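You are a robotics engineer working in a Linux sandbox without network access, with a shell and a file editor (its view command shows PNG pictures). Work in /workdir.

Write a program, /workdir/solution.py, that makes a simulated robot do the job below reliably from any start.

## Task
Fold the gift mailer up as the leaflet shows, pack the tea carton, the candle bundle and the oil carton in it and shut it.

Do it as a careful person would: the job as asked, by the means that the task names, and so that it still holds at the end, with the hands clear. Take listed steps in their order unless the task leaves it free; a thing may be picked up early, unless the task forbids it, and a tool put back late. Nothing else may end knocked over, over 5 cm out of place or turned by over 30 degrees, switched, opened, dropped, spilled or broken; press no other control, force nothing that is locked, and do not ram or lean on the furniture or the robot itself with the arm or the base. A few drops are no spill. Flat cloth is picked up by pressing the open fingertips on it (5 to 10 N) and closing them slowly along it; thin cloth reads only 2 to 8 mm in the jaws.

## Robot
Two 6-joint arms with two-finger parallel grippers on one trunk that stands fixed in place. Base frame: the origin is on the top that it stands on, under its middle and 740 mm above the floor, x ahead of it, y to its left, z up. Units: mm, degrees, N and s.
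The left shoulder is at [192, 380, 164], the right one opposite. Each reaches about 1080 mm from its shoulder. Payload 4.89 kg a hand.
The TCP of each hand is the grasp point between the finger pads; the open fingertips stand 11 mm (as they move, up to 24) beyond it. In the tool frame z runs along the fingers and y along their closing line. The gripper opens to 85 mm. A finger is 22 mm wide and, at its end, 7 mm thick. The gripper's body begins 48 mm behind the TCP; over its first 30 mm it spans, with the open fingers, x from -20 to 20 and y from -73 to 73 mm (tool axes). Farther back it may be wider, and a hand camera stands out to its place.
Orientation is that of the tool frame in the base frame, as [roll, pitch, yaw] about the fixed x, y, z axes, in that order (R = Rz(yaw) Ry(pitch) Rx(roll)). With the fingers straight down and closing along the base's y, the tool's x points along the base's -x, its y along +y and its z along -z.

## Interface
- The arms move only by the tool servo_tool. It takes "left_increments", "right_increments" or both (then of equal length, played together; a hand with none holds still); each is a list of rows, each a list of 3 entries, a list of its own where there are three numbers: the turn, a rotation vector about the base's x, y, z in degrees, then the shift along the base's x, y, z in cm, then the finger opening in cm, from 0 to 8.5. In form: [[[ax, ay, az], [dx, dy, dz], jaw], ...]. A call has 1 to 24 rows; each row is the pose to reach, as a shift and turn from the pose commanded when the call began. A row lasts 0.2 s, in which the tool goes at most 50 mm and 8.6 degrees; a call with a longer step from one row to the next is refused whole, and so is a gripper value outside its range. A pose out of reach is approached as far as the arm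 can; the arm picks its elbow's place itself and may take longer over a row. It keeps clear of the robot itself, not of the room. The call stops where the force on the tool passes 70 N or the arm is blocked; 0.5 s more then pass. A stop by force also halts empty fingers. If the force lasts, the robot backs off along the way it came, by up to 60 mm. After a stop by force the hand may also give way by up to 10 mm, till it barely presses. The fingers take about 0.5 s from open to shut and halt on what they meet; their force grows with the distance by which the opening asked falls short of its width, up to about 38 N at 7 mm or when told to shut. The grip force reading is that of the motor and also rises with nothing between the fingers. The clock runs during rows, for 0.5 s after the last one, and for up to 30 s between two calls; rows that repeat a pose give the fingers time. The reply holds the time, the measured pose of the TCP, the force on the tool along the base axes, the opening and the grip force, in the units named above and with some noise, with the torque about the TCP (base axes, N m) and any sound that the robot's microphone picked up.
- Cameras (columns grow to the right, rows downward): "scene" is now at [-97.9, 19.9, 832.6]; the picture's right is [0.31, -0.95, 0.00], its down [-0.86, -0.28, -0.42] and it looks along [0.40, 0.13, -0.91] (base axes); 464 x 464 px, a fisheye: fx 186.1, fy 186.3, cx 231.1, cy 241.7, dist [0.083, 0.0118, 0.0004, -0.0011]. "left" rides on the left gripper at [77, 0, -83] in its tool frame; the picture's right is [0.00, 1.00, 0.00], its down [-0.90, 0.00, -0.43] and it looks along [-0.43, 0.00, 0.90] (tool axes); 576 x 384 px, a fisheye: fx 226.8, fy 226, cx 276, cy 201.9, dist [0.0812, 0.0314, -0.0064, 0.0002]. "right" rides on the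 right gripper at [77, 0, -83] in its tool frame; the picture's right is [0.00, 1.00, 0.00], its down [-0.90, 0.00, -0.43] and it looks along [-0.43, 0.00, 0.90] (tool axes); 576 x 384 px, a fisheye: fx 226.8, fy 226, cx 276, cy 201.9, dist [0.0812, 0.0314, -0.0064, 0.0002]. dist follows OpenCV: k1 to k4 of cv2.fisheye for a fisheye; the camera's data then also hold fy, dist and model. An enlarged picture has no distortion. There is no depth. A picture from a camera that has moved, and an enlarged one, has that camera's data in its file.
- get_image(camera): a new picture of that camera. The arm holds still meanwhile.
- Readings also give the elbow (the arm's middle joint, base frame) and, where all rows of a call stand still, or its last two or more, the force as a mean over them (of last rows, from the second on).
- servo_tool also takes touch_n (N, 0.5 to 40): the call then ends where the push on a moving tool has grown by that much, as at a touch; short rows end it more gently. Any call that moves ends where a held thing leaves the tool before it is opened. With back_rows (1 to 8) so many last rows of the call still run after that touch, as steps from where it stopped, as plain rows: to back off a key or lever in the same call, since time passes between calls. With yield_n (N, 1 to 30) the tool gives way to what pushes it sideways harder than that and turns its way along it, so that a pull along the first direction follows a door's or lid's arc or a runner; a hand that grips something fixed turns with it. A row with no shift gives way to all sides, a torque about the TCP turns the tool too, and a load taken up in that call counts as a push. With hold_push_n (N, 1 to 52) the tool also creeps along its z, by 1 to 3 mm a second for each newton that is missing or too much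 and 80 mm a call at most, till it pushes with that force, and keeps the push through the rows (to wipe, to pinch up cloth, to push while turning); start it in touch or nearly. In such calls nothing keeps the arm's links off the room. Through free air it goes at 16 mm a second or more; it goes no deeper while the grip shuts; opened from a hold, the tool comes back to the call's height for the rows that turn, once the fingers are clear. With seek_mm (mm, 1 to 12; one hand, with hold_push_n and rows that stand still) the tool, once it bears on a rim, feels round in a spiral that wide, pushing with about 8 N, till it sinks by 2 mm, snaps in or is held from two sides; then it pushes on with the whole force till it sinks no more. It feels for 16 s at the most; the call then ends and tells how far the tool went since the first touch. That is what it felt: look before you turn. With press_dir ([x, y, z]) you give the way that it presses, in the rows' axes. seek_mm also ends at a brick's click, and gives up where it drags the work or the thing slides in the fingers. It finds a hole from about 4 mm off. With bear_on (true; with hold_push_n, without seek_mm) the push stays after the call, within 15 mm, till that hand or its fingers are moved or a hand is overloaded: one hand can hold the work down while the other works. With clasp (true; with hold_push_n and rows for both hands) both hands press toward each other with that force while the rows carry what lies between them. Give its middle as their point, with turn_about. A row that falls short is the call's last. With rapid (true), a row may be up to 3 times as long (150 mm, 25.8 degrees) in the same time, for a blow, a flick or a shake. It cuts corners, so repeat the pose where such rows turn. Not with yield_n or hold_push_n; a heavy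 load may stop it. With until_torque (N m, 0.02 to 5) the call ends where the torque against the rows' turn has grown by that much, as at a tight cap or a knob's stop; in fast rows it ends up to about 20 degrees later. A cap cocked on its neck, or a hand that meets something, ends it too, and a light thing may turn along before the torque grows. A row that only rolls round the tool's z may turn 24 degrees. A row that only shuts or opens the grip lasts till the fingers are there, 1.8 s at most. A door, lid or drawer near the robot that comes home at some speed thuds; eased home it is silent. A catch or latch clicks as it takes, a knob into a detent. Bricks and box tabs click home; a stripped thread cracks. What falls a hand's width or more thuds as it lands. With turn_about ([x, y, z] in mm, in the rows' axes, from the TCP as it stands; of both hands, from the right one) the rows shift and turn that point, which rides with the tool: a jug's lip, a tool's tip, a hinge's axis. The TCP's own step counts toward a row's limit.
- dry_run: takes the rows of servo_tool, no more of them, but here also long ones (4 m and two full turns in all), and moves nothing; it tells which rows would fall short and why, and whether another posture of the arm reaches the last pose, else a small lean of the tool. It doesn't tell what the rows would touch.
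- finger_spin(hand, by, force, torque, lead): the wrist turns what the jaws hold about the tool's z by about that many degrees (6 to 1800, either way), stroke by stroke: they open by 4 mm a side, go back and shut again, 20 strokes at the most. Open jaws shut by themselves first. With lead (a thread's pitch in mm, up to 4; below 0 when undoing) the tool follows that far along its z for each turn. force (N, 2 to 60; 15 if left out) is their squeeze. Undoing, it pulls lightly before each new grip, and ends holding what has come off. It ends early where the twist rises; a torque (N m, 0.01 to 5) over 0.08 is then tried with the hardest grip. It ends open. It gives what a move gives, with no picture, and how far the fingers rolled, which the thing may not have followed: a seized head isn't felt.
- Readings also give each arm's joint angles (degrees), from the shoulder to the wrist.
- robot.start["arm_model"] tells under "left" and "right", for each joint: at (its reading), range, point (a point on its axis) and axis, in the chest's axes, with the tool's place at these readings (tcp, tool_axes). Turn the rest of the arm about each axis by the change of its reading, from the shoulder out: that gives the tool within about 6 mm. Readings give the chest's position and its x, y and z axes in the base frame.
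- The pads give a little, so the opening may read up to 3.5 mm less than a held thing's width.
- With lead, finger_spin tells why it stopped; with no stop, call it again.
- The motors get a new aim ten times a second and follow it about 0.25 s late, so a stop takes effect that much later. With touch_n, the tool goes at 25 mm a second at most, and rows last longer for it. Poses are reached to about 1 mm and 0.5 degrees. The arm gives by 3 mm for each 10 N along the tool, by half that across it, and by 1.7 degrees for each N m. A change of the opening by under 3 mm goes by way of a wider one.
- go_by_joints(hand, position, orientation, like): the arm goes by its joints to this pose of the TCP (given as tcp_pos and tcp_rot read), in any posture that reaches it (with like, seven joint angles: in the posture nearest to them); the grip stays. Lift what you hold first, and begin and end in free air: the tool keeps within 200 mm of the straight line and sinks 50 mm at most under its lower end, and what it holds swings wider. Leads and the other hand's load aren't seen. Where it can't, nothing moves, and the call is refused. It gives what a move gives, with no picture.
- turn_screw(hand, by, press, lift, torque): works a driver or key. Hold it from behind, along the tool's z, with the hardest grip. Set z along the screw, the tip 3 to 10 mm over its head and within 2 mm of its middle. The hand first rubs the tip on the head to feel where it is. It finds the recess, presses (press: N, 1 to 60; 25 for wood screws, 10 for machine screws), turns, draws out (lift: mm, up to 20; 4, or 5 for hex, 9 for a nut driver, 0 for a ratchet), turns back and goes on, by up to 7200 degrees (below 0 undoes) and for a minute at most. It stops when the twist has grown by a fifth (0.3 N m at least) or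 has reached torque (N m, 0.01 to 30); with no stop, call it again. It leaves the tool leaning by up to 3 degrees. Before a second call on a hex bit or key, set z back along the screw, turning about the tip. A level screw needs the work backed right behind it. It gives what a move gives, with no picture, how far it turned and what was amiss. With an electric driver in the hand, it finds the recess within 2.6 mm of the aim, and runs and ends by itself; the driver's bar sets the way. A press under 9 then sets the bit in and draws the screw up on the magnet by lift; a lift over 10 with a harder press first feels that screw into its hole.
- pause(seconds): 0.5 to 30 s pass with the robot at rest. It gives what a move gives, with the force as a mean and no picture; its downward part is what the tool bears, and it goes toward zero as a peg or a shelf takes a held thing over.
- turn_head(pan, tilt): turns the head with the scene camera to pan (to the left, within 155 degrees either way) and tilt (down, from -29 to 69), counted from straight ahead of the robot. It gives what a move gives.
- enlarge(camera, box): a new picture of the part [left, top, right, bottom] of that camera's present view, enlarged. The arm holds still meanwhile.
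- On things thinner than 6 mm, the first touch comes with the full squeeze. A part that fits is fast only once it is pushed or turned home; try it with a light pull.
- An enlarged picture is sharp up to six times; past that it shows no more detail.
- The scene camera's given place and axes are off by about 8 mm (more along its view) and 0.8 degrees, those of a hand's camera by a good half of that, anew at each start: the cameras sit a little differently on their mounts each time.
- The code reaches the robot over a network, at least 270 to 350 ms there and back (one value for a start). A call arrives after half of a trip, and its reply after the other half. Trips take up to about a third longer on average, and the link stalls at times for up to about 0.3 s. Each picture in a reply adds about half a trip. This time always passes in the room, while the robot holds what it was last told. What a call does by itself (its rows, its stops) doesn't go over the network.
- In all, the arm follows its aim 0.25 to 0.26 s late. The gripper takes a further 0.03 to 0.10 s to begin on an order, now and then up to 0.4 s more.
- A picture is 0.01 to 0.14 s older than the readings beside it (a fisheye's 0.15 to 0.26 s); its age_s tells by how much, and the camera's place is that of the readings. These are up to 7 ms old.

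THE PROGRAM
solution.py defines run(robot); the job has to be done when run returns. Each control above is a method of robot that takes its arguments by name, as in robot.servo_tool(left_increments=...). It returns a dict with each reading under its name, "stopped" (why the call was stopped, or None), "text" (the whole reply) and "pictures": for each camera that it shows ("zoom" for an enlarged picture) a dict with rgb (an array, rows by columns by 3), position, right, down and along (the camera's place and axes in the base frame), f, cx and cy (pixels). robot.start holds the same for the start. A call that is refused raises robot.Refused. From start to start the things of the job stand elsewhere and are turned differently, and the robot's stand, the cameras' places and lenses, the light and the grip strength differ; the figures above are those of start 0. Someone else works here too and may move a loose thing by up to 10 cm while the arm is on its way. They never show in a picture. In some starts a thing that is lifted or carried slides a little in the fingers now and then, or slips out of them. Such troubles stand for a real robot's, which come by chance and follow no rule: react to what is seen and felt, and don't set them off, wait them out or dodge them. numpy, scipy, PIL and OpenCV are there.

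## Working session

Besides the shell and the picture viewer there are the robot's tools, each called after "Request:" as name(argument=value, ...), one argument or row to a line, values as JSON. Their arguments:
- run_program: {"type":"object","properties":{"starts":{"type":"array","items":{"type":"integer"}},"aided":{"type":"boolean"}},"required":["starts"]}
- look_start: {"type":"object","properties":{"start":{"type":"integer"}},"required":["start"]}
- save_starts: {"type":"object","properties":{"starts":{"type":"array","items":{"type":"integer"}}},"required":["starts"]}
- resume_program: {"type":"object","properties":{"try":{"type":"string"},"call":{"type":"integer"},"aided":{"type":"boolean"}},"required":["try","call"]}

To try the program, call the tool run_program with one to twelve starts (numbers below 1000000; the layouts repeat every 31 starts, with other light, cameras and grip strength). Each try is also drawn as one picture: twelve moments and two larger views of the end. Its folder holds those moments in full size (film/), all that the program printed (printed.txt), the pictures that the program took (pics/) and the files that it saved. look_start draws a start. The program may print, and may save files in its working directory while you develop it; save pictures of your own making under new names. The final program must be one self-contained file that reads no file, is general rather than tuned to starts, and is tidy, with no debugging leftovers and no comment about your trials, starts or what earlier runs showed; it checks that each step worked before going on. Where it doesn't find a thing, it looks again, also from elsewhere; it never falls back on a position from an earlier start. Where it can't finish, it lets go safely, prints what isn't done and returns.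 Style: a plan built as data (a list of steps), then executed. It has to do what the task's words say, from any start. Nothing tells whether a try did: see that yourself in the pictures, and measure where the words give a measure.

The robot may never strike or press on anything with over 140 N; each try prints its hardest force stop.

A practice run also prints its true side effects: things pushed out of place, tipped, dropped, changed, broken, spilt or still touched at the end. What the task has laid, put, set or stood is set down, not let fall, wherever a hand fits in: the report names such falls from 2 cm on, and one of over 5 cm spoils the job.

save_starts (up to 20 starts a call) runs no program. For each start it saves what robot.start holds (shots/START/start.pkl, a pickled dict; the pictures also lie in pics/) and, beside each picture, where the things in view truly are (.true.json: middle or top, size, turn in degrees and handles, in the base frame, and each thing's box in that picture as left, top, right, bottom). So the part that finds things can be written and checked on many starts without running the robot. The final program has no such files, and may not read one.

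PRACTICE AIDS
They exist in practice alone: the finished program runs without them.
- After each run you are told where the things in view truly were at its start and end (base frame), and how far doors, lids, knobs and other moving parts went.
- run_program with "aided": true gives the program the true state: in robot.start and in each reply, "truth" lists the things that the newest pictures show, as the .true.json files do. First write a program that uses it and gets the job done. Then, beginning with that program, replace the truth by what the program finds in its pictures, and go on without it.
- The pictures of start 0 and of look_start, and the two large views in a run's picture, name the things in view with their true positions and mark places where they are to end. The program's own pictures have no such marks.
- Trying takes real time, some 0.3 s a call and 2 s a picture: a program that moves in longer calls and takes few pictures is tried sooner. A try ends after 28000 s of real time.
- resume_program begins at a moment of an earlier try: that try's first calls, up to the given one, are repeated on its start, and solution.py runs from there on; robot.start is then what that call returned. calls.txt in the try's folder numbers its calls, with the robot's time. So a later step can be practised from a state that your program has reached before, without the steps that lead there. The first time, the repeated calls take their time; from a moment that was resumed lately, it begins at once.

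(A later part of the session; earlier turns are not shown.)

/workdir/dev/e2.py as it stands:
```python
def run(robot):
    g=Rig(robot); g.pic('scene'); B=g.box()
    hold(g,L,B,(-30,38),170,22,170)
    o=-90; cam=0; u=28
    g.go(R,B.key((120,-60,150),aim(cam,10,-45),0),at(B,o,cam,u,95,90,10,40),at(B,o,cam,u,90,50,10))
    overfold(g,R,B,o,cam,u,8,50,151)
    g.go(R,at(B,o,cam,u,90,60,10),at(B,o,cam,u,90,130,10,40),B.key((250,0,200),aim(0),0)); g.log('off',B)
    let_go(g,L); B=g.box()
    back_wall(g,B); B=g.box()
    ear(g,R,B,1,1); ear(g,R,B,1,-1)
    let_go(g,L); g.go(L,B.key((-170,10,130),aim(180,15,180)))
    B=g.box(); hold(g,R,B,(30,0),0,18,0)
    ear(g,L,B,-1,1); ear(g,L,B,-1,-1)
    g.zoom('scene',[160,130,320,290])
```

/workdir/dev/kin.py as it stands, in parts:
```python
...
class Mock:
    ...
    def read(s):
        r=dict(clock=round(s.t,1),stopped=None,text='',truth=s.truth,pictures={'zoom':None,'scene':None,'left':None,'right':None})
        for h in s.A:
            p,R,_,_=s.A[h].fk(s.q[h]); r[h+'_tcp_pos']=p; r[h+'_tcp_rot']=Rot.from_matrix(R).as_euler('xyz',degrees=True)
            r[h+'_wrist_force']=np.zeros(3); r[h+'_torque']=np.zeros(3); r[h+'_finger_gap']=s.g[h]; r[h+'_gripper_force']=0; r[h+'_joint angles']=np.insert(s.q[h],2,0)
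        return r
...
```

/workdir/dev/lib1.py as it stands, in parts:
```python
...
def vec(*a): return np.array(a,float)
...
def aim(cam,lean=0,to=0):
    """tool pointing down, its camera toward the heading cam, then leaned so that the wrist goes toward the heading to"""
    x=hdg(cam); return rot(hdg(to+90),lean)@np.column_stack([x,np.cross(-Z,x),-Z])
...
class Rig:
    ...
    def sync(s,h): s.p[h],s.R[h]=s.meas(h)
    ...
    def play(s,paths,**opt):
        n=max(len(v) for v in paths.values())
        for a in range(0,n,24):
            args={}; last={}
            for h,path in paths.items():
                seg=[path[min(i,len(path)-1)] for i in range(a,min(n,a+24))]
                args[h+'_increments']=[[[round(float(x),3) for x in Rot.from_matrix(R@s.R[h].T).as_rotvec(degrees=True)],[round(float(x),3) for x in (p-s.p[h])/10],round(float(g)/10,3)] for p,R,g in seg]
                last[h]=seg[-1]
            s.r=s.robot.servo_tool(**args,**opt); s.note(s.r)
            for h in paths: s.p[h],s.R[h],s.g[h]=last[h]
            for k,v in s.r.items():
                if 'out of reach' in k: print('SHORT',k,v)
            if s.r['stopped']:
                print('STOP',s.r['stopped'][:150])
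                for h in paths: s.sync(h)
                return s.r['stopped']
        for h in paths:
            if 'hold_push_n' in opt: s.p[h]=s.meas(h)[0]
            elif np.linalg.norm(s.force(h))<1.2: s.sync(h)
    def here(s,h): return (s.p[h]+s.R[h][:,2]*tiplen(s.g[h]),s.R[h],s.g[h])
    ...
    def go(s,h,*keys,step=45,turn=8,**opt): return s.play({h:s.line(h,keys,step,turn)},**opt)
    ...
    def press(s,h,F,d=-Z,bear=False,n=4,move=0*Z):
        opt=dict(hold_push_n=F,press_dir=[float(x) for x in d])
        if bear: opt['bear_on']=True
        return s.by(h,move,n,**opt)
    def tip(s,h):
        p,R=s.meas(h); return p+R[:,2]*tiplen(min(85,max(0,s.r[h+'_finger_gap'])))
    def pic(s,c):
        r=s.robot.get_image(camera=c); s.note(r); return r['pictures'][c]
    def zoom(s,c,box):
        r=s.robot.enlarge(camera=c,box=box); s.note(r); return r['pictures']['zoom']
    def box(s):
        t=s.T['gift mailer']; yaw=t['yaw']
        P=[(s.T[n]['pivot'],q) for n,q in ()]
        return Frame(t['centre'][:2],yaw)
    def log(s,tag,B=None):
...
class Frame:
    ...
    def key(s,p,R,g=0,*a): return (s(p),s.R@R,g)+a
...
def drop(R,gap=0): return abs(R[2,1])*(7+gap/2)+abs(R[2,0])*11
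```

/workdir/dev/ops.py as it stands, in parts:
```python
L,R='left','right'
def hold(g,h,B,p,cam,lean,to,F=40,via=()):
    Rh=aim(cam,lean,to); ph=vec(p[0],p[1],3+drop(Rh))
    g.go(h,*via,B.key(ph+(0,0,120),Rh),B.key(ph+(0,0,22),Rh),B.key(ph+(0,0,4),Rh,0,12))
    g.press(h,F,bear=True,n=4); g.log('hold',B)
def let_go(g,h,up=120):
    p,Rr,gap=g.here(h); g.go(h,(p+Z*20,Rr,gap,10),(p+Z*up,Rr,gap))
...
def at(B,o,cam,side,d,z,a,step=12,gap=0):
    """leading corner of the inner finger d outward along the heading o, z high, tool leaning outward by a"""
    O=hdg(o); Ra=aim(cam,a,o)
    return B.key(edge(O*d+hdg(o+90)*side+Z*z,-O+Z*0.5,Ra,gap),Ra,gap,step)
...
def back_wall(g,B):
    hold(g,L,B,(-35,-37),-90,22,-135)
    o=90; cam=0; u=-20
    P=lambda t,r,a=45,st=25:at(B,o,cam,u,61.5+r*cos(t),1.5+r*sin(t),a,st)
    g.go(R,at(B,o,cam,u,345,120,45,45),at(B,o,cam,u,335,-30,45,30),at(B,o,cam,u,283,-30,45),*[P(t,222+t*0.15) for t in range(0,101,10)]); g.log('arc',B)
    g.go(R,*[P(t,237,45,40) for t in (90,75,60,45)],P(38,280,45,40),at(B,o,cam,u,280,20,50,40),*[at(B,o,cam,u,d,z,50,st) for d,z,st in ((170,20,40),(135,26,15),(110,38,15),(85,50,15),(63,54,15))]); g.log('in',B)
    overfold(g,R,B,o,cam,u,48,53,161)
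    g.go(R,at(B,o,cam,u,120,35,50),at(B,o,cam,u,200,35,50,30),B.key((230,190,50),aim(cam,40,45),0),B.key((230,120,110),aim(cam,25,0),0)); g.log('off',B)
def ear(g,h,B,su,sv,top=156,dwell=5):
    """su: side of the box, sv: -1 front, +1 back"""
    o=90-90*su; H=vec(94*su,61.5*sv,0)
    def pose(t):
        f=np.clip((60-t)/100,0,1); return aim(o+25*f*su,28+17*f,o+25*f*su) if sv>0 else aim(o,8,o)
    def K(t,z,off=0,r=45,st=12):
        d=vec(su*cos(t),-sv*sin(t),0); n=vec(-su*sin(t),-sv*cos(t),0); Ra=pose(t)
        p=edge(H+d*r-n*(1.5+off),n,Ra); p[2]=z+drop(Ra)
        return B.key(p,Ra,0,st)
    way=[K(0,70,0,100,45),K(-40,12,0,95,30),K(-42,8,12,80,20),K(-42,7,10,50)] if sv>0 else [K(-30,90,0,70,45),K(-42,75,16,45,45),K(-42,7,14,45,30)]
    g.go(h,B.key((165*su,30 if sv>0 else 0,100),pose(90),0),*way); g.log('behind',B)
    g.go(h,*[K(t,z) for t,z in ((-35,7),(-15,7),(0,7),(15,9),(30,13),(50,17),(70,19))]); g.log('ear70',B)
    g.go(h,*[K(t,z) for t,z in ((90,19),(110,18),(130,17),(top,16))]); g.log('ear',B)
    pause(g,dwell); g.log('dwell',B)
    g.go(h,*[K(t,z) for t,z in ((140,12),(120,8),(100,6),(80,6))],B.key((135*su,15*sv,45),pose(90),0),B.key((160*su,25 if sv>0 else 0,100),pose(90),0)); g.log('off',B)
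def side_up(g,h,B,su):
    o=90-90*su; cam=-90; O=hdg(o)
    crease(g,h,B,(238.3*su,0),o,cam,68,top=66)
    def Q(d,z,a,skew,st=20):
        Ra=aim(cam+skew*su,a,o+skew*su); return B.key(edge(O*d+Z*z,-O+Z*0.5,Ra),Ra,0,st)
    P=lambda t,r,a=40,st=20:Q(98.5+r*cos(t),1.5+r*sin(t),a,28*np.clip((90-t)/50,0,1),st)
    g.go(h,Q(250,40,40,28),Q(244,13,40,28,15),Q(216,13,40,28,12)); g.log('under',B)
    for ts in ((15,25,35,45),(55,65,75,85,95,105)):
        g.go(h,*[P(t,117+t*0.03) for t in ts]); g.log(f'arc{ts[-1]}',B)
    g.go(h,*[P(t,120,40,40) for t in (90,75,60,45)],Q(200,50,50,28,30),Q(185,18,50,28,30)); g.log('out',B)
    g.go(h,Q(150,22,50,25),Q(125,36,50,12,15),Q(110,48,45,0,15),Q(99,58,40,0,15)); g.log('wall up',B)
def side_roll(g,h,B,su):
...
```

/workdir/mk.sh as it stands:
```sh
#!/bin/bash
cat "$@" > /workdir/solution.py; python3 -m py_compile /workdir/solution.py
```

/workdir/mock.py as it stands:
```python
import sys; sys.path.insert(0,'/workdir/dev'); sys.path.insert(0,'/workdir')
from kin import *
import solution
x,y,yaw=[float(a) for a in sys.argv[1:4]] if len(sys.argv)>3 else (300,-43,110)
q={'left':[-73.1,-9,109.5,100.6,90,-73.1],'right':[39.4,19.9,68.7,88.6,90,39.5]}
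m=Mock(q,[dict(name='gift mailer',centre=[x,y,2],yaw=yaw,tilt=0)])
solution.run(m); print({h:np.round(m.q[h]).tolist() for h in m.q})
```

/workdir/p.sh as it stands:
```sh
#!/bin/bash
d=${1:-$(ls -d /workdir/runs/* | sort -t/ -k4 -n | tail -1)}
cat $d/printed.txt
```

```bash
cd /workdir; ./p.sh | grep -v '^[a-z]' | cut -c1-230 | head -24
```

```text
[3] hold t=145.3 L:-31.9,40.8,6.2 F(-3.1,-6.2,38.8) g0 R:278.6,-0.6,200.3 F(-1.3,-0.8,-0.8) g0 | 303,-21,2 y-90 t0 FW=80 LFE=-1
[5] over short 2.9 t=152.7 L:-31.8,41.0,6.3 F(-3.0,-6.4,40.1) g0 R:28.2,-25.6,29.2 F(2.8,-6.8,11.3) g0 | 303,-22,2 y-90 t0 FW=145 LFE=-21 RFE=-21
[6] over short 0.1 t=154.4 L:-31.8,41.1,6.3 F(-3.8,-5.9,41.9) g0 R:28.3,-24.2,26.8 F(3.7,-5.7,15.6) g0 | 303,-22,2 y-90 t0 FW=148 LFE=-31 RFE=-31
[7] dwell t=160.3 L:-31.8,41.2,6.3 F(-4.0,-5.9,40.8) g0 R:28.3,-23.0,25.1 F(2.9,-1.8,10.5) g0 | 303,-22,2 y-90 t0 FW=150 LFE=-42 RFE=-42
[9] off t=165.7 L:-31.7,41.3,6.3 F(-3.3,-5.8,41.0) g0 R:247.6,0.7,199.3 F(0.7,0.8,-0.1) g0 | 303,-22,2 y-90 t0 FW=89 LFE=-20
[12] hold t=174.0 L:-35.2,-37.5,18.8 F(-1.3,-2.3,38.8) g0 R:246.9,1.1,199.1 F(-0.3,0.9,0.0) g0 | 303,-22,2 y-90 t0 FW=85 LFE=-20 RFE=-20
[14] arc t=184.5 L:-35.1,-38.2,18.7 F(-4.7,-5.3,40.5) g0 R:22.4,25.2,230.6 F(0.5,2.1,-0.9) g0 | 294,-22,30 y-90 t27 BW=56 FW=112 LBE=-2 LFE=-20 LOW=7 L=24 RFE=-20 TF=1
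[16] in t=191.4 L:-35.0,-36.2,18.5 F(-1.7,4.8,38.3) g0 R:22.1,66.9,49.7 F(-1.0,-0.8,-0.5) g0 | 291,-22,2 y-91 t0 BW=6 FW=96 LFE=-20 LOW=1 L=5 RFE=-20 ROW=1
[17] over short -2.5 t=196.7 L:-34.9,-36.2,18.4 F(-1.5,4.0,38.2) g0 R:22.0,5.9,23.1 F(-0.1,0.0,1.3) g0 | 290,-22,2 y-91 t0 BW=6 FW=96 LFE=-20 LOW=1 L=5 RFE=-20 ROW=1
[18] dwell t=202.5 L:-34.8,-36.1,18.4 F(-1.0,3.3,37.1) g0 R:22.1,5.8,23.2 F(-0.6,-1.1,-1.3) g0 | 290,-22,2 y-91 t0 BW=6 FW=96 LFE=-20 LOW=1 L=5 RFE=-20
[20] off t=209.3 L:-34.8,-35.9,18.2 F(-0.5,4.6,38.5) g0 R:229.2,121.0,109.1 F(0.6,-0.0,-0.4) g0 | 290,-22,2 y-90 t0 BW=6 FW=96 LFE=-20 LOW=1 RFE=-20
[21] behind t=213.2 L:-34.8,-22.9,18.2 F(-0.5,4.6,37.9) g0 R:114.1,105.2,15.2 F(-0.3,-0.8,0.7) g0 | 290,-22,2 y-90 t0 BW=5 FW=96 LFE=-20 LOW=1 L=6
[22] ear70 t=217.0 L:-34.9,-22.9,18.1 F(0.5,5.2,38.2) g0 R:120.8,27.6,25.2 F(0.5,0.5,1.2) g0 | 290,-22,2 y-90 t0 BW=6 FW=97 LFE=-20 LOW=1 RBE=-1 RFE=-20
[23] ear t=219.6 L:-34.9,-22.9,18.1 F(0.8,5.1,38.0) g0 R:64.5,35.8,21.8 F(-0.6,0.8,-0.5) g0 | 290,-22,2 y-90 t0 BW=6 FW=97 LFE=-20 LOW=1 RBE=-1 RFE=-20
[24] dwell t=225.5 L:-34.9,-23.0,18.0 F(0.2,4.3,37.4) g0 R:64.6,35.8,21.9 F(-0.4,0.7,0.4) g0 | 289,-22,2 y-90 t0 BW=6 FW=97 LFE=-20 LOW=1 RBE=-1 RFE=-20
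[25] off t=228.6 L:-34.9,-23.0,18.0 F(0.0,5.1,37.7) g0 R:157.9,24.7,100.3 F(-0.3,1.3,0.7) g0 | 289,-22,2 y-90 t0 BW=6 FW=97 LFE=-20 LOW=1 RBE=-1 RFE=-20
[26] behind t=231.6 L:-35.0,-22.3,17.6 F(-2.4,5.6,41.5) g0 R:104.7,-110.5,8.2 F(0.4,0.6,-0.7) g0 | 289,-22,2 y-90 t0 BW=7 FW=98 LFE=-20 LOW=1 RFE=-20
[27] ear70 t=235.6 L:-35.6,-24.5,5.4 F(-9.3,-3.2,37.6) g0 R:122.7,-26.5,20.8 F(1.9,-0.4,0.6) g0 | 300,-4,2 y-79 t0 BW=9 FW=86 LFE=-20 RFE=29
[28] ear t=238.1 L:-39.3,-25.9,5.5 F(-16.9,-7.6,37.9) g0 R:71.7,-34.2,19.1 F(32.6,0.6,10.0) g0 | 293,11,2 y-87 t0 BW=9 FW=85 LFE=-20 RFE=109
[29] dwell t=244.1 L:-39.6,-25.8,5.5 F(-17.9,-6.4,38.8) g0 R:71.3,-34.7,18.9 F(28.5,2.3,5.3) g0 | 293,11,2 y-87 t0 BW=9 FW=85 LFE=-20 RFE=109
[30] off t=247.2 L:-38.0,-25.2,5.4 F(-13.8,-6.2,39.2) g0 R:159.4,-0.6,100.8 F(0.4,-0.1,-0.6) g0 | 293,10,2 y-87 t0 BW=9 FW=87 LFE=-20 RFE=63
[34] hold t=256.9 L:-137.1,11.8,128.1 F(-0.3,0.1,-0.7) g0 R:29.8,1.2,5.7 F(4.4,-9.3,39.5) g0 | 293,9,2 y-87 t0 BW=9 FW=86 LFE=-20 RFE=63
[35] behind t=260.6 L:-113.9,107.2,15.7 F(-0.6,-0.2,0.2) g0 R:29.8,1.3,5.7 F(3.4,-8.6,39.1) g0 | 293,9,2 y-87 t0 BW=6 FW=86 RFE=63
[36] ear70 t=264.7 L:-120.0,27.1,25.0 F(-0.2,-0.5,0.7) g0 R:29.7,1.4,5.7 F(4.2,-7.7,39.1) g0 | 293,9,2 y-87 t0 BW=6 FW=86 LFE=-20 RFE=63
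```

```bash
cd /workdir; python3 - <<'E'
s=open('dev/ops.py').read()
a=s.index('def hold'); b=s.index('def let_go')
s=s[:a]+'''class Abort(Exception): pass
def hold(g,h,B,p,cam,lean,to,F=40,via=(),then=None):
    Rh=aim(cam,lean,to); ph=vec(p[0],p[1],3+drop(Rh))
    keys=[B.key(ph+(0,0,120),Rh),B.key(ph+(0,0,22),Rh),B.key(ph+(0,0,4),Rh,0,12)]
    if then:
        Rh=aim(cam,*then[2:]); ph=vec(then[0],then[1],3+drop(Rh)); keys.append(B.key(ph+(0,0,4),Rh))
    g.go(h,*via,*keys)
    g.press(h,F,bear=True,n=4); g.log('hold',B)
    if abs(g.tip(h)[2]-ph[2])>4.5: raise Abort('hold')
'''+s[b:]
s=s.replace("hold(g,L,B,(-35,-37),-90,22,-135)","hold(g,L,B,(-35,-28),-90,18,180,then=(-35,-37,22,-135))")
s=s.replace("if sv>0 else aim(o,8,o)","if sv>0 else aim(o+su*(min(t,130)-90),15,o+su*(min(t,130)-90))")
s=s.replace("[K(-30,90,0,70,45),K(-42,75,16,45,45),K(-42,7,14,45,30)]","[K(-35,85,14,45,45),K(-35,7,12,45,30)]")
s=s.replace("((-35,7),(-15,7),(0,7)","((-30,7),(-15,7),(0,7)")
open('dev/ops.py','w').write(s)
s=open('dev/lib1.py').read()
s=s.replace("""                for h in paths: s.sync(h)
                return s.r['stopped']""","""                for h in paths: s.sync(h)
                if 'passed its limit' in s.r['stopped']: s.log('stop'); raise Abort('force')
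                return s.r['stopped']""")
open('dev/lib1.py','w').write(s)
s=open('dev/e2.py').read()
s=s.replace("def run(robot):\n    g=Rig(robot); g.pic('scene');","def run(robot):\n    g=Rig(robot)\n    try: job(g)\n    except Abort as e: print('ABORT',e)\ndef job(g):\n    g.pic('scene');")
s=s.replace("    let_go(g,L); g.go(L,B.key((-170","    g.go(L,B.key((-35,-28,10),aim(-90,18,180)))\n    let_go(g,L); g.go(L,B.key((-170")
open('dev/e2.py','w').write(s)
E
./mk.sh dev/lib1.py dev/ops.py dev/e2.py;  python3 mock.py 305 -21 -90 | grep '!!\|ABORT'; sed -n 54,68p runs/037_start0/calls.txt
```

```text
   !! call 10: right fast joint -34, right.palm-table -29 {'right': [18.0, 57.0, 51.0, 64.0, 77.0, -77.0]}
   !! call 22: right elbow 0 {'right': [20.0, -9.0, 154.0, 155.0, 79.0, -49.0]}
54 139.6 s get_image
55 143.7 s servo_tool
56 145.3 s servo_tool
57 148.4 s servo_tool
58 152.7 s servo_tool
59 154.4 s servo_tool
60 160.3 s pause
61 162.8 s servo_tool
62 165.7 s servo_tool
63 167.5 s servo_tool
64 172.3 s servo_tool
65 174.0 s servo_tool
66 179.8 s servo_tool
67 184.5 s servo_tool
68 190.2 s servo_tool
```

```bash
cd /workdir; sed -i 's/(min(t,130)-90),15,o/(min(t,130)-90),11 if 10<t<80 else 15,o/' dev/ops.py; cat > dev/e2.py <<'E'
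def run(robot):
    g=Rig(robot)
    try: job(g)
    except Abort as e: print('ABORT',e)
def job(g):
    g.pic('scene'); B=g.box()
    back_wall(g,B); B=g.box()
    ear(g,R,B,1,1); ear(g,R,B,1,-1)
    g.go(L,B.key((-35,-28,10),aim(-90,18,180)))
    let_go(g,L); g.go(L,B.key((-170,10,130),aim(180,15,180)))
    B=g.box(); hold(g,R,B,(30,0),0,18,0)
    ear(g,L,B,-1,1); ear(g,L,B,-1,-1)
    g.zoom('scene',[160,130,320,290])
E
./mk.sh dev/lib1.py dev/ops.py dev/e2.py;  python3 mock.py 303 -21 -90 | grep '!!\|ABORT'
```

```text
   !! call 1: left.up-wall -272, left.el-wall -272, left.fo-wall -262 {'left': [41.0, 10.0, 143.0, 170.0, 83.0, 42.0]}
   !! call 4: right.palm-table -29 {'right': [18.0, 63.0, 47.0, 66.0, 77.0, -77.0]}
   !! call 5: right.palm-table -29 {'right': [27.0, 17.0, 86.0, 61.0, 72.0, -70.0]}
   !! call 16: right elbow 2 {'right': [23.0, -7.0, 151.0, 151.0, 82.0, -47.0]}
```

Request:
resume_program(
  try="037_start0",
  call=63,
  aided=true,
)

```text
start 0: the program ran to its end; ended at 255 s after 23 calls; force stops 1, the hardest at 70 N; side effects: gift is still touched; picture: runs/038_start0/film.png
truly, at the start (base frame, mm): gift mailer middle [206.0, 221.0, 2.0], turned 106.0 degrees; tea carton middle [333.0, 618.0, 18.0], turned -91.0 degrees; gift mailer inside top [202.0, 220.0, 3.0], turned 106.0 degrees; candle bundle middle [173.0, 625.0, 18.0], turned -96.0 degrees; oil carton middle [253.0, 622.0, 20.0], turned -91.0 degrees; order board middle [248.0, 622.0, 4.0], turned -93.0 degrees; gift mailer left front ear middle [330.0, 128.0, 2.0], turned to -0.0 degrees (shut 90.0, open 0.0); gift mailer left inner wall middle [262.0, 22.0, 2.0], turned to 0.0 degrees (shut 90.0, open 0.0); gift mailer left wall top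 middle [252.0, 57.0, 2.0], turned to 0.0 degrees (shut 90.0, open 0.0); gift mailer left outer wall middle [242.0, 93.0, 2.0], turned to 0.0 degrees (shut 90.0, open 0.0); gift mailer front wall middle [297.0, 247.0, 2.0], turned to 0.0 degrees (shut 90.0, open 0.0)
truly, at the end (base frame, mm): gift mailer middle [308.0, -24.0, 2.0], turned -90.0 degrees; tea carton middle [333.0, 618.0, 18.0], turned -91.0 degrees; gift mailer inside top [312.0, -24.0, 3.0], turned -90.0 degrees; candle bundle middle [173.0, 625.0, 18.0], turned -96.0 degrees; oil carton middle [253.0, 622.0, 20.0], turned -91.0 degrees; gift mailer front wall middle [239.0, -24.0, 34.0], turned to 77.5 degrees (shut 90.0, open 0.0); gift mailer left front ear middle [230.0, 97.0, 31.0], turned to -20.3 degrees (shut 90.0, open 0.0); gift mailer left outer wall middle [308.0, 108.0, 2.0], turned to 0.4 degrees (shut 90.0, open 0.0); gift mailer back wall middle [374.0, -24.0, 35.0], turned to 81.8 degrees (shut 90.0, open 0.0); gift mailer right front ear middle [266.0, -119.0, 39.0], turned to 89.5 degrees (shut 90.0, open 0.0); gift mailer right back ear middle [348.0, -126.0, 38.0], turned to 74.7 degrees (shut 90.0, open 0.0); gift mailer right wall top middle [308.0, -194.0, 2.0], turned to -0.1 degrees (shut 90.0, open 0.0); gift mailer right outer wall middle [308.0, -157.0, 2.0], turned to 0.1 degrees (shut 90.0, open 0.0); gift mailer right inner wall middle [308.0, -231.0, 2.0], turned to -0.1 degrees (shut 90.0, open 0.0); gift mailer right lid wing middle [420.0, -137.0, 113.0], turned to -1.4 degrees (shut 90.0, open 0.0); gift mailer left wall top middle [308.0, 146.0, 2.0], turned to -0.1 degrees (shut 90.0, open 0.0)
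truly, parts that move: gift mailer left front ear turns from 90 (shut) to 0 (open) degrees: -0 at the start, -42.2 to -0 on the way, -20.3 at the end; gift mailer left inner wall turns from 90 (shut) to 0 (open) degrees: 0 at the start, -0.1 to 0 on the way, -0.1 at the end; gift mailer left wall top turns from 90 (shut) to 0 (open) degrees: 0 at the start, -0.1 to 0 on the way, -0.1 at the end; gift mailer left outer wall turns from 90 (shut) to 0 (open) degrees: 0 at the start, 0 to 0.4 on the way, 0.4 at the end; gift mailer front wall turns from 90 (shut) to 0 (open) degrees: 0 at the start, 0 to 150.5 on the way, 77.5 at the end; gift mailer right inner wall turns from 90 (shut) to 0 (open) degrees: -0 at the start, -0.1 to -0 on the way, -0.1 at the end; gift mailer right wall top turns from 90 (shut) to 0 (open) degrees: -0.1 at the start, -0.1 to -0.1 on the way, -0.1 at the end; gift mailer right front ear turns from 90 (shut) to 0 (open) degrees: -1 at the start, -42.2 to 152.8 on the way, 89.5 at the end
-4.3,-5.6,39.6) g0 R:22.0,10.2,32.1 F(0.1,9.2,25.0) g0 | 302,-23,2 y-90 t0 BW=150 FW=78 LBE=-37 LFE=-20 L=-49 RBE=-37
[9] over short -0.8 t=199.3 L:-33.7,-37.8,5.6 F(-3.9,-5.2,40.3) g0 R:22.0,6.5,24.8 F(0.1,3.1,16.4) g0 | 302,-23,2 y-90 t0 BW=159 FW=78 LBE=-70 LFE=-20 L=-62 RBE=-70
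[10] dwell t=205.2 L:-33.3,-37.8,5.6 F(-3.6,-5.1,39.8) g0 R:22.1,6.4,24.3 F(0.3,3.8,16.2) g0 | 302,-23,2 y-90 t0 BW=159 FW=78 LBE=-72 LFE=-20 L=-62 RBE=-72
[12] off t=212.1 L:-33.2,-37.6,5.6 F(-4.3,-2.8,40.3) g0 R:229.9,119.4,110.5 F(1.0,-0.2,-0.6) g0 | 302,-23,2 y-90 t0 BW=88 FW=78 LBE=-40 LFE=-20 L=-32 RBE=-40 RFE=-20
[13] behind t=216.0 L:-34.1,-36.6,5.6 F(-2.9,-2.8,39.8) g0 R:113.3,107.2,14.2 F(0.2,-0.3,0.5) g0 | 302,-23,2 y-90 t0 BW=88 FW=78 LBE=-40 LFE=-20 RBE=-40
[14] ear70 t=219.7 L:-34.1,-36.6,5.6 F(-3.4,-2.4,39.5) g0 R:121.1,27.5,23.0 F(1.5,0.7,-0.8) g0 | 302,-23,2 y-90 t0 BW=88 FW=78 LFE=-20 RBE=69 RFE=-20
[15] ear t=222.2 L:-34.1,-36.5,5.6 F(-2.0,-3.2,40.8) g0 R:63.4,34.3,21.8 F(4.0,-2.1,2.1) g0 | 302,-23,2 y-90 t0 BW=80 FW=78 LFE=-20 L=-34 RBE=158 RFE=-20 RLWG=-9
[16] dwell t=228.0 L:-34.1,-36.4,5.6 F(-2.4,-3.1,40.6) g0 R:63.2,34.3,21.6 F(2.5,-3.4,2.9) g0 | 302,-23,2 y-90 t0 BW=81 FW=78 LFE=-20 L=-34 RBE=158 RFE=-20 RLWG=-9
[17] off t=231.1 L:-34.1,-36.0,5.5 F(-3.3,-2.7,39.7) g0 R:158.9,24.8,99.5 F(0.2,-1.2,-0.4) g0 | 302,-23,2 y-90 t0 BW=82 FW=78 LFE=-20 RBE=93 RFE=-20 RLWG=-1
[18] behind t=236.6 L:-34.1,-35.9,5.5 F(-2.8,-3.8,38.7) g0 R:117.3,-106.2,10.4 F(0.7,0.4,0.1) g0 | 302,-23,2 y-90 t0 BW=82 FW=78 LBE=-40 LFE=-20 RBE=93 RFE=-20
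[19] ear70 t=240.9 L:-34.0,-35.8,5.5 F(-3.3,-3.8,39.6) g0 R:120.8,-23.8,20.5 F(1.7,0.4,0.8) g0 | 303,-23,2 y-90 t0 BW=82 FW=78 LBE=-40 LFE=-20 RBE=93 RFE=73
[20] ear t=243.9 L:-34.0,-35.8,5.5 F(-2.9,-2.7,40.1) g0 R:56.6,-30.2,18.6 F(-0.2,1.3,-0.4) g0 | 303,-23,2 y-90 t0 BW=82 FW=78 LBE=-40 LFE=-20 RBE=93 RFE=153
[21] dwell t=249.8 L:-34.0,-35.7,5.5 F(-2.0,-3.4,40.3) g0 R:56.8,-30.3,18.6 F(0.5,1.3,0.7) g0 | 303,-23,2 y-90 t0 BW=82 FW=78 LBE=-40 LFE=-20 RBE=93 RFE=153
[22] off t=253.6 L:-33.9,-35.6,5.5 F(-2.8,-2.4,39.2) g0 R:160.7,-2.4,97.8 F(0.6,0.8,-0.6) g0 | 303,-23,2 y-90 t0 BW=82 FW=78 LFE=-20 RBE=75 RFE=90 RLWG=-1
STOP stopped in row 2 (left hand): the force on the tool passed its limit at 70 N (the readings are from after the stop); the commanded pose is now the mea
[23] stop t=255.2 L:273.1,10.0,3.9 F(0.9,-0.7,3.6) g0 R:300.1,-183.8,97.7 F(-0.3,0.2,0.0) g0 | 308,-24,2 y-90 t0 BW=82 FW=78 LFE=-20 RBE=75 RFE=90 RLWG=-1
ABORT force
```

```bash
cd /workdir; ./p.sh | grep -v '^[a-z]' | cut -c1-230 | head -18
```

```text
[3] hold t=174.9 L:-34.3,-37.7,5.5 F(-5.9,-3.7,37.2) g0 R:246.9,1.0,199.0 F(0.6,0.5,-0.3) g0 | 302,-22,2 y-90 t0 FW=78 LFE=-20 RFE=-20
[5] arc t=185.4 L:-34.0,-37.8,5.5 F(-5.2,-2.8,39.0) g0 R:22.5,24.7,230.7 F(-0.9,1.0,0.2) g0 | 302,-23,2 y-90 t0 BW=92 FW=78 LFE=-20 L=10 RFE=-20 TF=3
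[7] in t=192.3 L:-33.8,-37.7,5.6 F(-4.9,-3.7,40.3) g0 R:22.0,66.8,50.0 F(-0.6,2.8,-1.7) g0 | 302,-23,2 y-90 t0 BW=88 FW=78 LFE=-20 L=1
[8] over short 7.3 t=197.6 L:-33.8,-37.8,5.6 F(-4.3,-5.6,39.6) g0 R:22.0,10.2,32.1 F(0.1,9.2,25.0) g0 | 302,-23,2 y-90 t0 BW=150 FW=78 LBE=-37 LFE=-20 L=-49 RBE=-37
[9] over short -0.8 t=199.3 L:-33.7,-37.8,5.6 F(-3.9,-5.2,40.3) g0 R:22.0,6.5,24.8 F(0.1,3.1,16.4) g0 | 302,-23,2 y-90 t0 BW=159 FW=78 LBE=-70 LFE=-20 L=-62 RBE=-70
[10] dwell t=205.2 L:-33.3,-37.8,5.6 F(-3.6,-5.1,39.8) g0 R:22.1,6.4,24.3 F(0.3,3.8,16.2) g0 | 302,-23,2 y-90 t0 BW=159 FW=78 LBE=-72 LFE=-20 L=-62 RBE=-72
[12] off t=212.1 L:-33.2,-37.6,5.6 F(-4.3,-2.8,40.3) g0 R:229.9,119.4,110.5 F(1.0,-0.2,-0.6) g0 | 302,-23,2 y-90 t0 BW=88 FW=78 LBE=-40 LFE=-20 L=-32 RBE=-40 RFE=-20
[13] behind t=216.0 L:-34.1,-36.6,5.6 F(-2.9,-2.8,39.8) g0 R:113.3,107.2,14.2 F(0.2,-0.3,0.5) g0 | 302,-23,2 y-90 t0 BW=88 FW=78 LBE=-40 LFE=-20 RBE=-40
[14] ear70 t=219.7 L:-34.1,-36.6,5.6 F(-3.4,-2.4,39.5) g0 R:121.1,27.5,23.0 F(1.5,0.7,-0.8) g0 | 302,-23,2 y-90 t0 BW=88 FW=78 LFE=-20 RBE=69 RFE=-20
[15] ear t=222.2 L:-34.1,-36.5,5.6 F(-2.0,-3.2,40.8) g0 R:63.4,34.3,21.8 F(4.0,-2.1,2.1) g0 | 302,-23,2 y-90 t0 BW=80 FW=78 LFE=-20 L=-34 RBE=158 RFE=-20 RLWG=-9
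[16] dwell t=228.0 L:-34.1,-36.4,5.6 F(-2.4,-3.1,40.6) g0 R:63.2,34.3,21.6 F(2.5,-3.4,2.9) g0 | 302,-23,2 y-90 t0 BW=81 FW=78 LFE=-20 L=-34 RBE=158 RFE=-20 RLWG=-9
[17] off t=231.1 L:-34.1,-36.0,5.5 F(-3.3,-2.7,39.7) g0 R:158.9,24.8,99.5 F(0.2,-1.2,-0.4) g0 | 302,-23,2 y-90 t0 BW=82 FW=78 LFE=-20 RBE=93 RFE=-20 RLWG=-1
[18] behind t=236.6 L:-34.1,-35.9,5.5 F(-2.8,-3.8,38.7) g0 R:117.3,-106.2,10.4 F(0.7,0.4,0.1) g0 | 302,-23,2 y-90 t0 BW=82 FW=78 LBE=-40 LFE=-20 RBE=93 RFE=-20
[19] ear70 t=240.9 L:-34.0,-35.8,5.5 F(-3.3,-3.8,39.6) g0 R:120.8,-23.8,20.5 F(1.7,0.4,0.8) g0 | 303,-23,2 y-90 t0 BW=82 FW=78 LBE=-40 LFE=-20 RBE=93 RFE=73
[20] ear t=243.9 L:-34.0,-35.8,5.5 F(-2.9,-2.7,40.1) g0 R:56.6,-30.2,18.6 F(-0.2,1.3,-0.4) g0 | 303,-23,2 y-90 t0 BW=82 FW=78 LBE=-40 LFE=-20 RBE=93 RFE=153
[21] dwell t=249.8 L:-34.0,-35.7,5.5 F(-2.0,-3.4,40.3) g0 R:56.8,-30.3,18.6 F(0.5,1.3,0.7) g0 | 303,-23,2 y-90 t0 BW=82 FW=78 LBE=-40 LFE=-20 RBE=93 RFE=153
[22] off t=253.6 L:-33.9,-35.6,5.5 F(-2.8,-2.4,39.2) g0 R:160.7,-2.4,97.8 F(0.6,0.8,-0.6) g0 | 303,-23,2 y-90 t0 BW=82 FW=78 LFE=-20 RBE=75 RFE=90 RLWG=-1
STOP stopped in row 2 (left hand): the force on the tool passed its limit at 70 N (the readings are from after the stop); the commanded pose is now the mea
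```

```bash
cd /workdir; python3 - <<'E'
s=open('dev/ops.py').read()
s=s.replace("""    g.go(h,*[P(t,120,40,40) for t in (90,75,60,45)],Q(200,50,50,28,30),Q(185,18,50,28,30)); g.log('out',B)
""","""    g.go(h,*[P(t,120,40,40) for t in (90,75,60,45)],Q(200,50,50,28,30)); g.log('out',B)
    if first: square(g,h,B,su)
    g.go(h,Q(200,50,50,28,40),Q(185,18,50,28,30))
""")
s=s.replace("def side_up(g,h,B,su):","""def square(g,h,B,su):
    o=90-90*su; u=40*su
    W=lambda d,z,st=30:at(B,90,o,-u,d,z,50,st)
    g.go(h,B.key((215*su,110,60),aim(o-45*su,45,o+45*su),0),B.key((170*su,170,35),aim(o,50,90-20*su),0),W(150,28),W(85,40),W(61,42,6)); g.log('BW pushed',B)
    g.go(h,W(85,40),W(150,28),B.key((170*su,170,35),aim(o,50,90-20*su),0),B.key((215*su,110,60),aim(o-45*su,45,o+45*su),0),B.key((200*su,0,130),aim(o-45*su,15,o),0))
    F=lambda d,z,st=30:at(B,-90,o,60*su,d,z,10,st)
    g.go(h,F(90,130,45),F(90,52),F(61,52,6)); g.log('FW pushed',B)
    g.go(h,F(90,52),F(90,130),B.key((200*su,0,130),aim(o-45*su,15,o),0)); g.log('squared',B)
def side_up(g,h,B,su,first=False):""")
s=s.replace("(55,65,75,85,95,105))","(55,65,75,85,95,105,112))")
open('dev/ops.py','w').write(s)
E
cat > dev/e2.py <<'E'
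def run(robot):
    g=Rig(robot)
    try: job(g)
    except Abort as e: print('ABORT',e)
def job(g):
    g.pic('scene'); B=g.box()
    let_go(g,L,22); g.go(L,B.key((-35,-28,25),aim(-90,18,180)),B.key((-35,-28,120),aim(-90,18,180)),B.key((-170,10,130),aim(180,15,180)))
    B=g.box(); hold(g,R,B,(30,0),0,18,0)
    ear(g,L,B,-1,1); ear(g,L,B,-1,-1)
    side_up(g,L,B,-1,True)
    side_roll(g,L,B,-1)
    g.zoom('scene',[160,130,320,290])
E
./mk.sh dev/lib1.py dev/ops.py dev/e2.py;  python3 mock.py 303 -21 -90 | grep '!!\|ABORT'; tail -3 runs/038_start0/calls.txt
```

```text
   !! call 2: left.up-wall -263, left.el-wall -263 {'left': [33.0, -9.0, 134.0, 135.0, 75.0, 19.0]}
   !! call 34: left elbow 1 {'left': [7.0, -4.0, 155.0, 156.0, 50.0, 9.0]}
84 249.8 s pause
85 253.6 s servo_tool
86 255.2 s servo_tool
```

```bash
cd /workdir; sed -i 's/Q(150,22,50,25),Q(125,36,50,12,15),Q(110,48,45,0,15),Q(99,58,40,0,15)/Q(150,22,50,28),Q(125,36,48,22,15),Q(110,48,42,10,15),Q(99,58,35,0,15)/' dev/ops.py; ./mk.sh dev/lib1.py dev/ops.py dev/e2.py;  python3 mock.py 303 -21 -90 | grep '!!\|ABORT'
```

```text
   !! call 2: left.up-wall -263, left.el-wall -263 {'left': [33.0, -9.0, 134.0, 135.0, 75.0, 19.0]}
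```

Request:
resume_program(
  try="038_start0",
  call=85,
  aided=true,
)

```text
start 0: the program ran to its end; ended at 377 s after 47 calls; force stops 0; side effects: gift is still touched; picture: runs/039_start0/film.png
truly, at the start (base frame, mm): gift mailer middle [206.0, 221.0, 2.0], turned 106.0 degrees; tea carton middle [333.0, 618.0, 18.0], turned -91.0 degrees; gift mailer inside top [202.0, 220.0, 3.0], turned 106.0 degrees; candle bundle middle [173.0, 625.0, 18.0], turned -96.0 degrees; oil carton middle [253.0, 622.0, 20.0], turned -91.0 degrees; order board middle [248.0, 622.0, 4.0], turned -93.0 degrees; gift mailer left front ear middle [330.0, 128.0, 2.0], turned to -0.0 degrees (shut 90.0, open 0.0); gift mailer left inner wall middle [262.0, 22.0, 2.0], turned to 0.0 degrees (shut 90.0, open 0.0); gift mailer left wall top middle [252.0, 57.0, 2.0], turned to 0.0 degrees (shut 90.0, open 0.0); gift mailer left outer wall middle [242.0, 93.0, 2.0], turned to 0.0 degrees (shut 90.0, open 0.0); gift mailer front wall middle [297.0, 247.0, 2.0], turned to 0.0 degrees (shut 90.0, open 0.0)
truly, at the end (base frame, mm): gift mailer middle [304.0, -22.0, 2.0], turned -90.0 degrees; tea carton middle [333.0, 618.0, 18.0], turned -91.0 degrees; gift mailer inside top [308.0, -22.0, 3.0], turned -90.0 degrees; candle bundle middle [173.0, 625.0, 18.0], turned -96.0 degrees; oil carton middle [253.0, 622.0, 20.0], turned -91.0 degrees; gift mailer left inner wall middle [304.0, 92.0, 79.0], turned to 68.2 degrees (shut 90.0, open 0.0); gift mailer right front ear middle [271.0, -117.0, 34.0], turned to 89.5 degrees (shut 90.0, open 0.0); gift mailer back wall middle [366.0, -22.0, 36.0], turned to 89.1 degrees (shut 90.0, open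 0.0); gift mailer right back ear middle [340.0, -124.0, 35.0], turned to 74.7 degrees (shut 90.0, open 0.0); gift mailer front wall middle [243.0, -22.0, 35.0], turned to 89.6 degrees (shut 90.0, open 0.0); gift mailer left lid wing middle [396.0, 91.0, 122.0], turned to 0.2 degrees (shut 90.0, open 0.0); gift mailer left front ear middle [270.0, 74.0, 34.0], turned to 88.4 degrees (shut 90.0, open 0.0); gift mailer left back ear middle [339.0, 75.0, 35.0], turned to 86.6 degrees (shut 90.0, open 0.0); gift mailer right outer wall middle [305.0, -155.0, 2.0], turned to 0.1 degrees (shut 90.0, open 0.0); gift mailer left outer wall middle [304.0, 98.0, 28.0], turned to 51.4 degrees (shut 90.0, open 0.0); gift mailer lid middle [396.0, -22.0, 122.0], turned to -28.3 degrees (shut 90.0, open 0.0)
truly, parts that move: gift mailer left front ear turns from 90 (shut) to 0 (open) degrees: -0 at the start, -20.4 to 151.4 on the way, 88.4 at the end; gift mailer left inner wall turns from 90 (shut) to 0 (open) degrees: 0 at the start, -0.1 to 122.7 on the way, 68.2 at the end; gift mailer left wall top turns from 90 (shut) to 0 (open) degrees: 0 at the start, -1.1 to 56.7 on the way, 28.4 at the end; gift mailer left outer wall turns from 90 (shut) to 0 (open) degrees: 0 at the start, 0 to 90.4 on the way, 51.4 at the end; gift mailer front wall turns from 90 (shut) to 0 (open) degrees: 0 at the start, 0 to 92.2 on the way, 89.6 at the end; gift mailer back wall turns from 90 (shut) to 0 (open) degrees: 0 at the start, 0 to 159.2 on the way, 89.1 at the end; gift mailer left back ear turns from 90 (shut) to 0 (open) degrees: 0.3 at the start, -71.9 to 148.4 on the way, 86.6 at the end; gift mailer lid turns from 90 (shut) to 0 (open) degrees: -0.1 at the start, -62.3 to 9.5 on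 the way, -28.3 at the end
5.3 F(-0.2,-0.9,-0.5) g0 R:29.2,4.1,5.7 F(3.1,-3.3,38.5) g0 | 304,-22,2 y-90 t0 BW=74 FW=81 LBE=87 LFE=88 LIW=25 LOW=42 LWT=1 L=-34 RBE=75 RFE=90 RLWG=-1
[27] BW pushed t=341.8 L:-39.6,66.6,35.6 F(0.1,1.0,0.0) g0 R:29.2,4.2,5.7 F(1.3,-3.8,38.7) g0 | 304,-22,2 y-90 t0 BW=92 FW=81 LBE=88 LFE=88 LIW=25 LOW=42 LWT=1 L=-26 RBE=75 RFE=90 RLWG=-1
[29] FW pushed t=350.4 L:-58.7,-69.2,48.0 F(-0.6,-8.7,1.0) g0 R:29.0,4.5,5.7 F(3.5,-2.5,37.2) g0 | 304,-22,2 y-90 t0 BW=90 FW=92 LBE=87 LFE=88 LIW=25 LOW=42 LWT=1 L=-28 RBE=75 RFE=90 RLWG=-1
[30] squared t=353.4 L:-200.3,0.8,127.9 F(-0.5,-0.3,0.2) g0 R:28.9,4.5,5.7 F(2.0,-2.1,37.8) g0 | 304,-22,2 y-90 t0 BW=90 FW=90 LBE=87 LFE=88 LIW=25 LOW=42 LWT=1 L=-28 RBE=75 RFE=90 RLWG=-1
[32] wall up t=358.7 L:-105.6,-1.1,53.7 F(-1.2,-0.3,0.0) g0 R:28.9,4.5,5.7 F(2.3,-2.1,37.5) g0 | 304,-22,2 y-90 t0 BW=89 FW=90 LBE=90 LFE=90 LIW=24 LOW=90 LWT=1 L=-28 RBE=75 RFE=90 RLWG=-1
[33] slid t=360.1 L:-104.7,-1.0,76.2 F(-0.4,-0.7,0.0) g0 R:28.9,4.5,5.7 F(2.6,-2.1,37.9) g0 | 304,-22,2 y-90 t0 BW=89 FW=90 LBE=90 LFE=90 LIW=24 LOW=89 LWT=2 L=-28 RBE=75 RFE=90 RLWG=-1
[35] roll135 t=361.6 L:-100.0,0.7,82.1 F(-0.5,-1.1,1.8) g25 R:28.9,4.6,5.7 F(2.6,-2.0,38.2) g0 | 304,-22,2 y-90 t0 BW=89 FW=90 LBE=90 LIW=37 LOW=90 LWT=7 L=-28 RBE=75 RFE=90 RLWG=-1
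[37] roll165 t=363.5 L:-93.8,0.3,74.3 F(-2.3,1.4,3.6) g36 R:28.9,4.6,5.7 F(2.1,-2.9,38.4) g0 | 304,-22,2 y-90 t0 BW=89 FW=90 LBE=90 LIW=55 LOW=90 LWT=18 L=-28 RBE=75 RFE=90 RLWG=-1
[39] roll195 t=366.0 L:-84.3,1.0,58.6 F(-0.1,-0.5,1.7) g39 R:28.9,4.6,5.7 F(2.1,-2.5,38.9) g0 | 304,-22,2 y-90 t0 BW=89 FW=90 LBE=90 LFE=90 LIW=65 LOW=90 LWT=41 L=-28 RBE=75 RFE=90 RLWG=-1
[41] roll225 t=368.2 L:-81.8,0.8,40.9 F(-0.1,0.0,1.6) g39 R:28.9,4.6,5.7 F(1.5,-2.0,37.8) g0 | 304,-22,2 y-90 t0 BW=89 FW=90 LBE=90 LFE=90 LIW=83 LOW=90 LWT=50 L=-28 RBE=75 RFE=90 RLWG=-1
STOP stopped in row 3 (left hand): the held thing left the tool; the commanded pose is now the measured one
[43] roll255 t=370.5 L:-88.6,0.6,26.9 F(0.3,0.2,-0.1) g25 R:28.9,4.6,5.7 F(1.8,-2.1,38.9) g0 | 304,-22,2 y-90 t0 BW=89 FW=90 LBE=90 LFE=90 LIW=113 LOW=89 LWT=47 L=-28 RBE=75 RFE=90 RLWG=-1
[44] pinch t=373.2 L:-96.1,0.6,24.7 F(-3.9,-0.6,3.6) g9 R:28.9,4.6,5.7 F(3.0,-1.2,38.6) g0 | 304,-22,2 y-90 t0 BW=89 FW=90 LBE=90 LFE=90 LIW=123 LOW=90 LWT=57 L=-28 RBE=75 RFE=90 RLWG=-1
[46] open t=375.7 L:-95.8,-0.3,103.5 F(0.1,0.9,0.7) g40 R:28.8,4.6,5.7 F(2.2,-1.3,38.5) g0 | 304,-22,2 y-90 t0 BW=89 FW=90 LBE=87 LFE=88 LIW=68 LOW=51 L=-28 RBE=75 RFE=90 RLWG=-1
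```

```bash
cd /workdir; ./p.sh | grep -v '^[a-z]' | sed 's/ R:[^|]*|/ |/' | cut -c1-200 | head -18
```

```text
[5] hold t=264.0 L:-170.1,11.0,130.3 F(0.1,-0.4,-0.3) g0 | 302,-23,2 y-90 t0 BW=82 FW=78 LBE=-40 LFE=-20 L=-34 RBE=75 RFE=90 RLWG=-1
[6] behind t=267.7 L:-114.6,106.5,15.6 F(0.7,0.2,0.0) g0 | 303,-23,2 y-90 t0 BW=82 FW=78 LBE=-37 L=-34 RBE=75 RFE=90 RLWG=-1
[7] ear70 t=271.4 L:-120.4,26.8,23.6 F(-0.7,1.1,0.1) g0 | 303,-23,2 y-90 t0 BW=79 FW=78 LBE=72 LFE=-20 L=-34 RBE=75 RFE=90 RLWG=-1
[8] ear t=273.8 L:-62.7,34.3,20.5 F(-1.0,-0.9,-0.3) g0 | 303,-23,2 y-90 t0 BW=74 FW=78 LBE=148 LFE=-20 L=-34 RBE=75 RFE=90 RLWG=-1
[9] dwell t=279.7 L:-62.9,34.2,20.5 F(-0.7,0.1,0.2) g0 | 303,-23,2 y-90 t0 BW=74 FW=78 LBE=148 LFE=-20 L=-34 RBE=75 RFE=90 RLWG=-1
[10] off t=282.9 L:-158.9,22.7,100.2 F(-0.2,0.2,-0.1) g0 | 303,-23,2 y-90 t0 BW=74 FW=78 LBE=87 LFE=-20 L=-34 RBE=75 RFE=90 RLWG=-1
[11] behind t=288.4 L:-117.8,-106.4,7.6 F(-1.1,0.1,-0.1) g0 | 303,-23,2 y-90 t0 BW=74 FW=78 LBE=87 LFE=-20 L=-34 RBE=75 RFE=90 RLWG=-1
[12] ear70 t=292.7 L:-121.1,-21.4,22.8 F(-1.3,-0.3,0.4) g0 | 303,-23,2 y-90 t0 BW=74 FW=84 LBE=87 LFE=73 L=-34 RBE=75 RFE=90 RLWG=-1
[13] ear t=295.9 L:-57.3,-28.0,19.9 F(0.9,0.8,0.3) g0 | 303,-22,2 y-90 t0 BW=74 FW=82 LBE=87 LFE=151 L=-34 RBE=75 RFE=90 RLWG=-1
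[14] dwell t=301.8 L:-57.5,-27.8,20.1 F(0.1,0.8,0.1) g0 | 303,-22,2 y-90 t0 BW=74 FW=81 LBE=87 LFE=151 L=-34 RBE=75 RFE=90 RLWG=-1
[15] off t=305.5 L:-159.9,2.6,100.8 F(0.2,0.5,-0.4) g0 | 303,-22,2 y-90 t0 BW=74 FW=81 LBE=70 LFE=88 L=-34 RBE=75 RFE=90 RLWG=-1
[18] table t=313.3 L:-250.6,0.2,-0.1 F(-0.1,-0.9,4.8) g0 | 303,-22,2 y-90 t0 BW=74 FW=81 LBE=70 LFE=88 L=-34 RBE=75 RFE=90 RLWG=-1
[19] edge t=315.0 L:-245.1,-0.2,0.1 F(-9.5,-2.3,5.3) g0 | 303,-22,2 y-90 t0 BW=74 FW=81 LBE=70 LFE=88 L=-34 RBE=75 RFE=90 RLWG=-1
[21] lifted t=322.2 L:-204.2,0.5,63.1 F(-2.5,1.5,2.6) g0 | 304,-22,2 y-90 t0 BW=74 FW=81 LBE=70 LFE=88 LIW=54 LWT=13 L=-34 RBE=75 RFE=90 RLWG=-1
[22] let go t=324.1 L:-268.2,0.6,34.9 F(0.6,-0.4,-0.1) g0 | 304,-22,2 y-90 t0 BW=74 FW=81 LBE=70 LFE=88 LIW=23 LWT=-1 L=-34 RBE=75 RFE=90 RLWG=-1
[23] under t=327.4 L:-227.0,-8.9,7.9 F(-0.1,-0.7,-0.7) g0 | 304,-22,2 y-90 t0 BW=74 FW=81 LBE=70 LFE=88 LIW=27 LOW=2 LWT=2 L=-34 RBE=75 RFE=90 RLWG=-1
[24] arc45 t=329.8 L:-190.9,-5.6,81.2 F(-1.2,0.5,-0.8) g0 | 304,-22,2 y-90 t0 BW=74 FW=81 LBE=70 LFE=88 LIW=42 LOW=24 LWT=8 L=-34 RBE=75 RFE=90 RLWG=-1
[25] arc112 t=333.3 L:-57.9,0.6,109.0 F(-1.1,-0.5,1.2) g0 | 304,-22,2 y-90 t0 BW=74 FW=81 LBE=91 LFE=90 LIW=43 LOW=90 LWT=9 L=-34 RBE=75 RFE=90 RLWG=-1
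```

```bash
cd /workdir; cat > dev/e2.py <<'E'
def run(robot):
    g=Rig(robot)
    try: job(g)
    except Abort as e: print('ABORT',e)
def job(g):
    g.pic('scene'); B=g.box(); g.g[L]=0; g.log('start',B)
    for F in (15,25,35,45):
        g.press(L,F,n=8); g.log(f'press{F}',B)
        if 'click' in g.r['text']: print(g.r['text']); break
    g.pic('left')
    p,V,_=g.here(L)
    g.go(L,(p+Z*3,V,40),(p+Z*3,V,40),(p+Z*80,V,40)); g.pic(L); g.log('open',B)
    g.zoom('scene',[160,130,320,290])
E
./mk.sh dev/lib1.py dev/ops.py dev/e2.py;  tail -6 runs/039_start0/calls.txt
```

```text
127 370.5 s servo_tool
128 370.8 s get_image
129 373.2 s servo_tool
130 375.7 s servo_tool
131 376.1 s get_image
132 376.8 s enlarge
```

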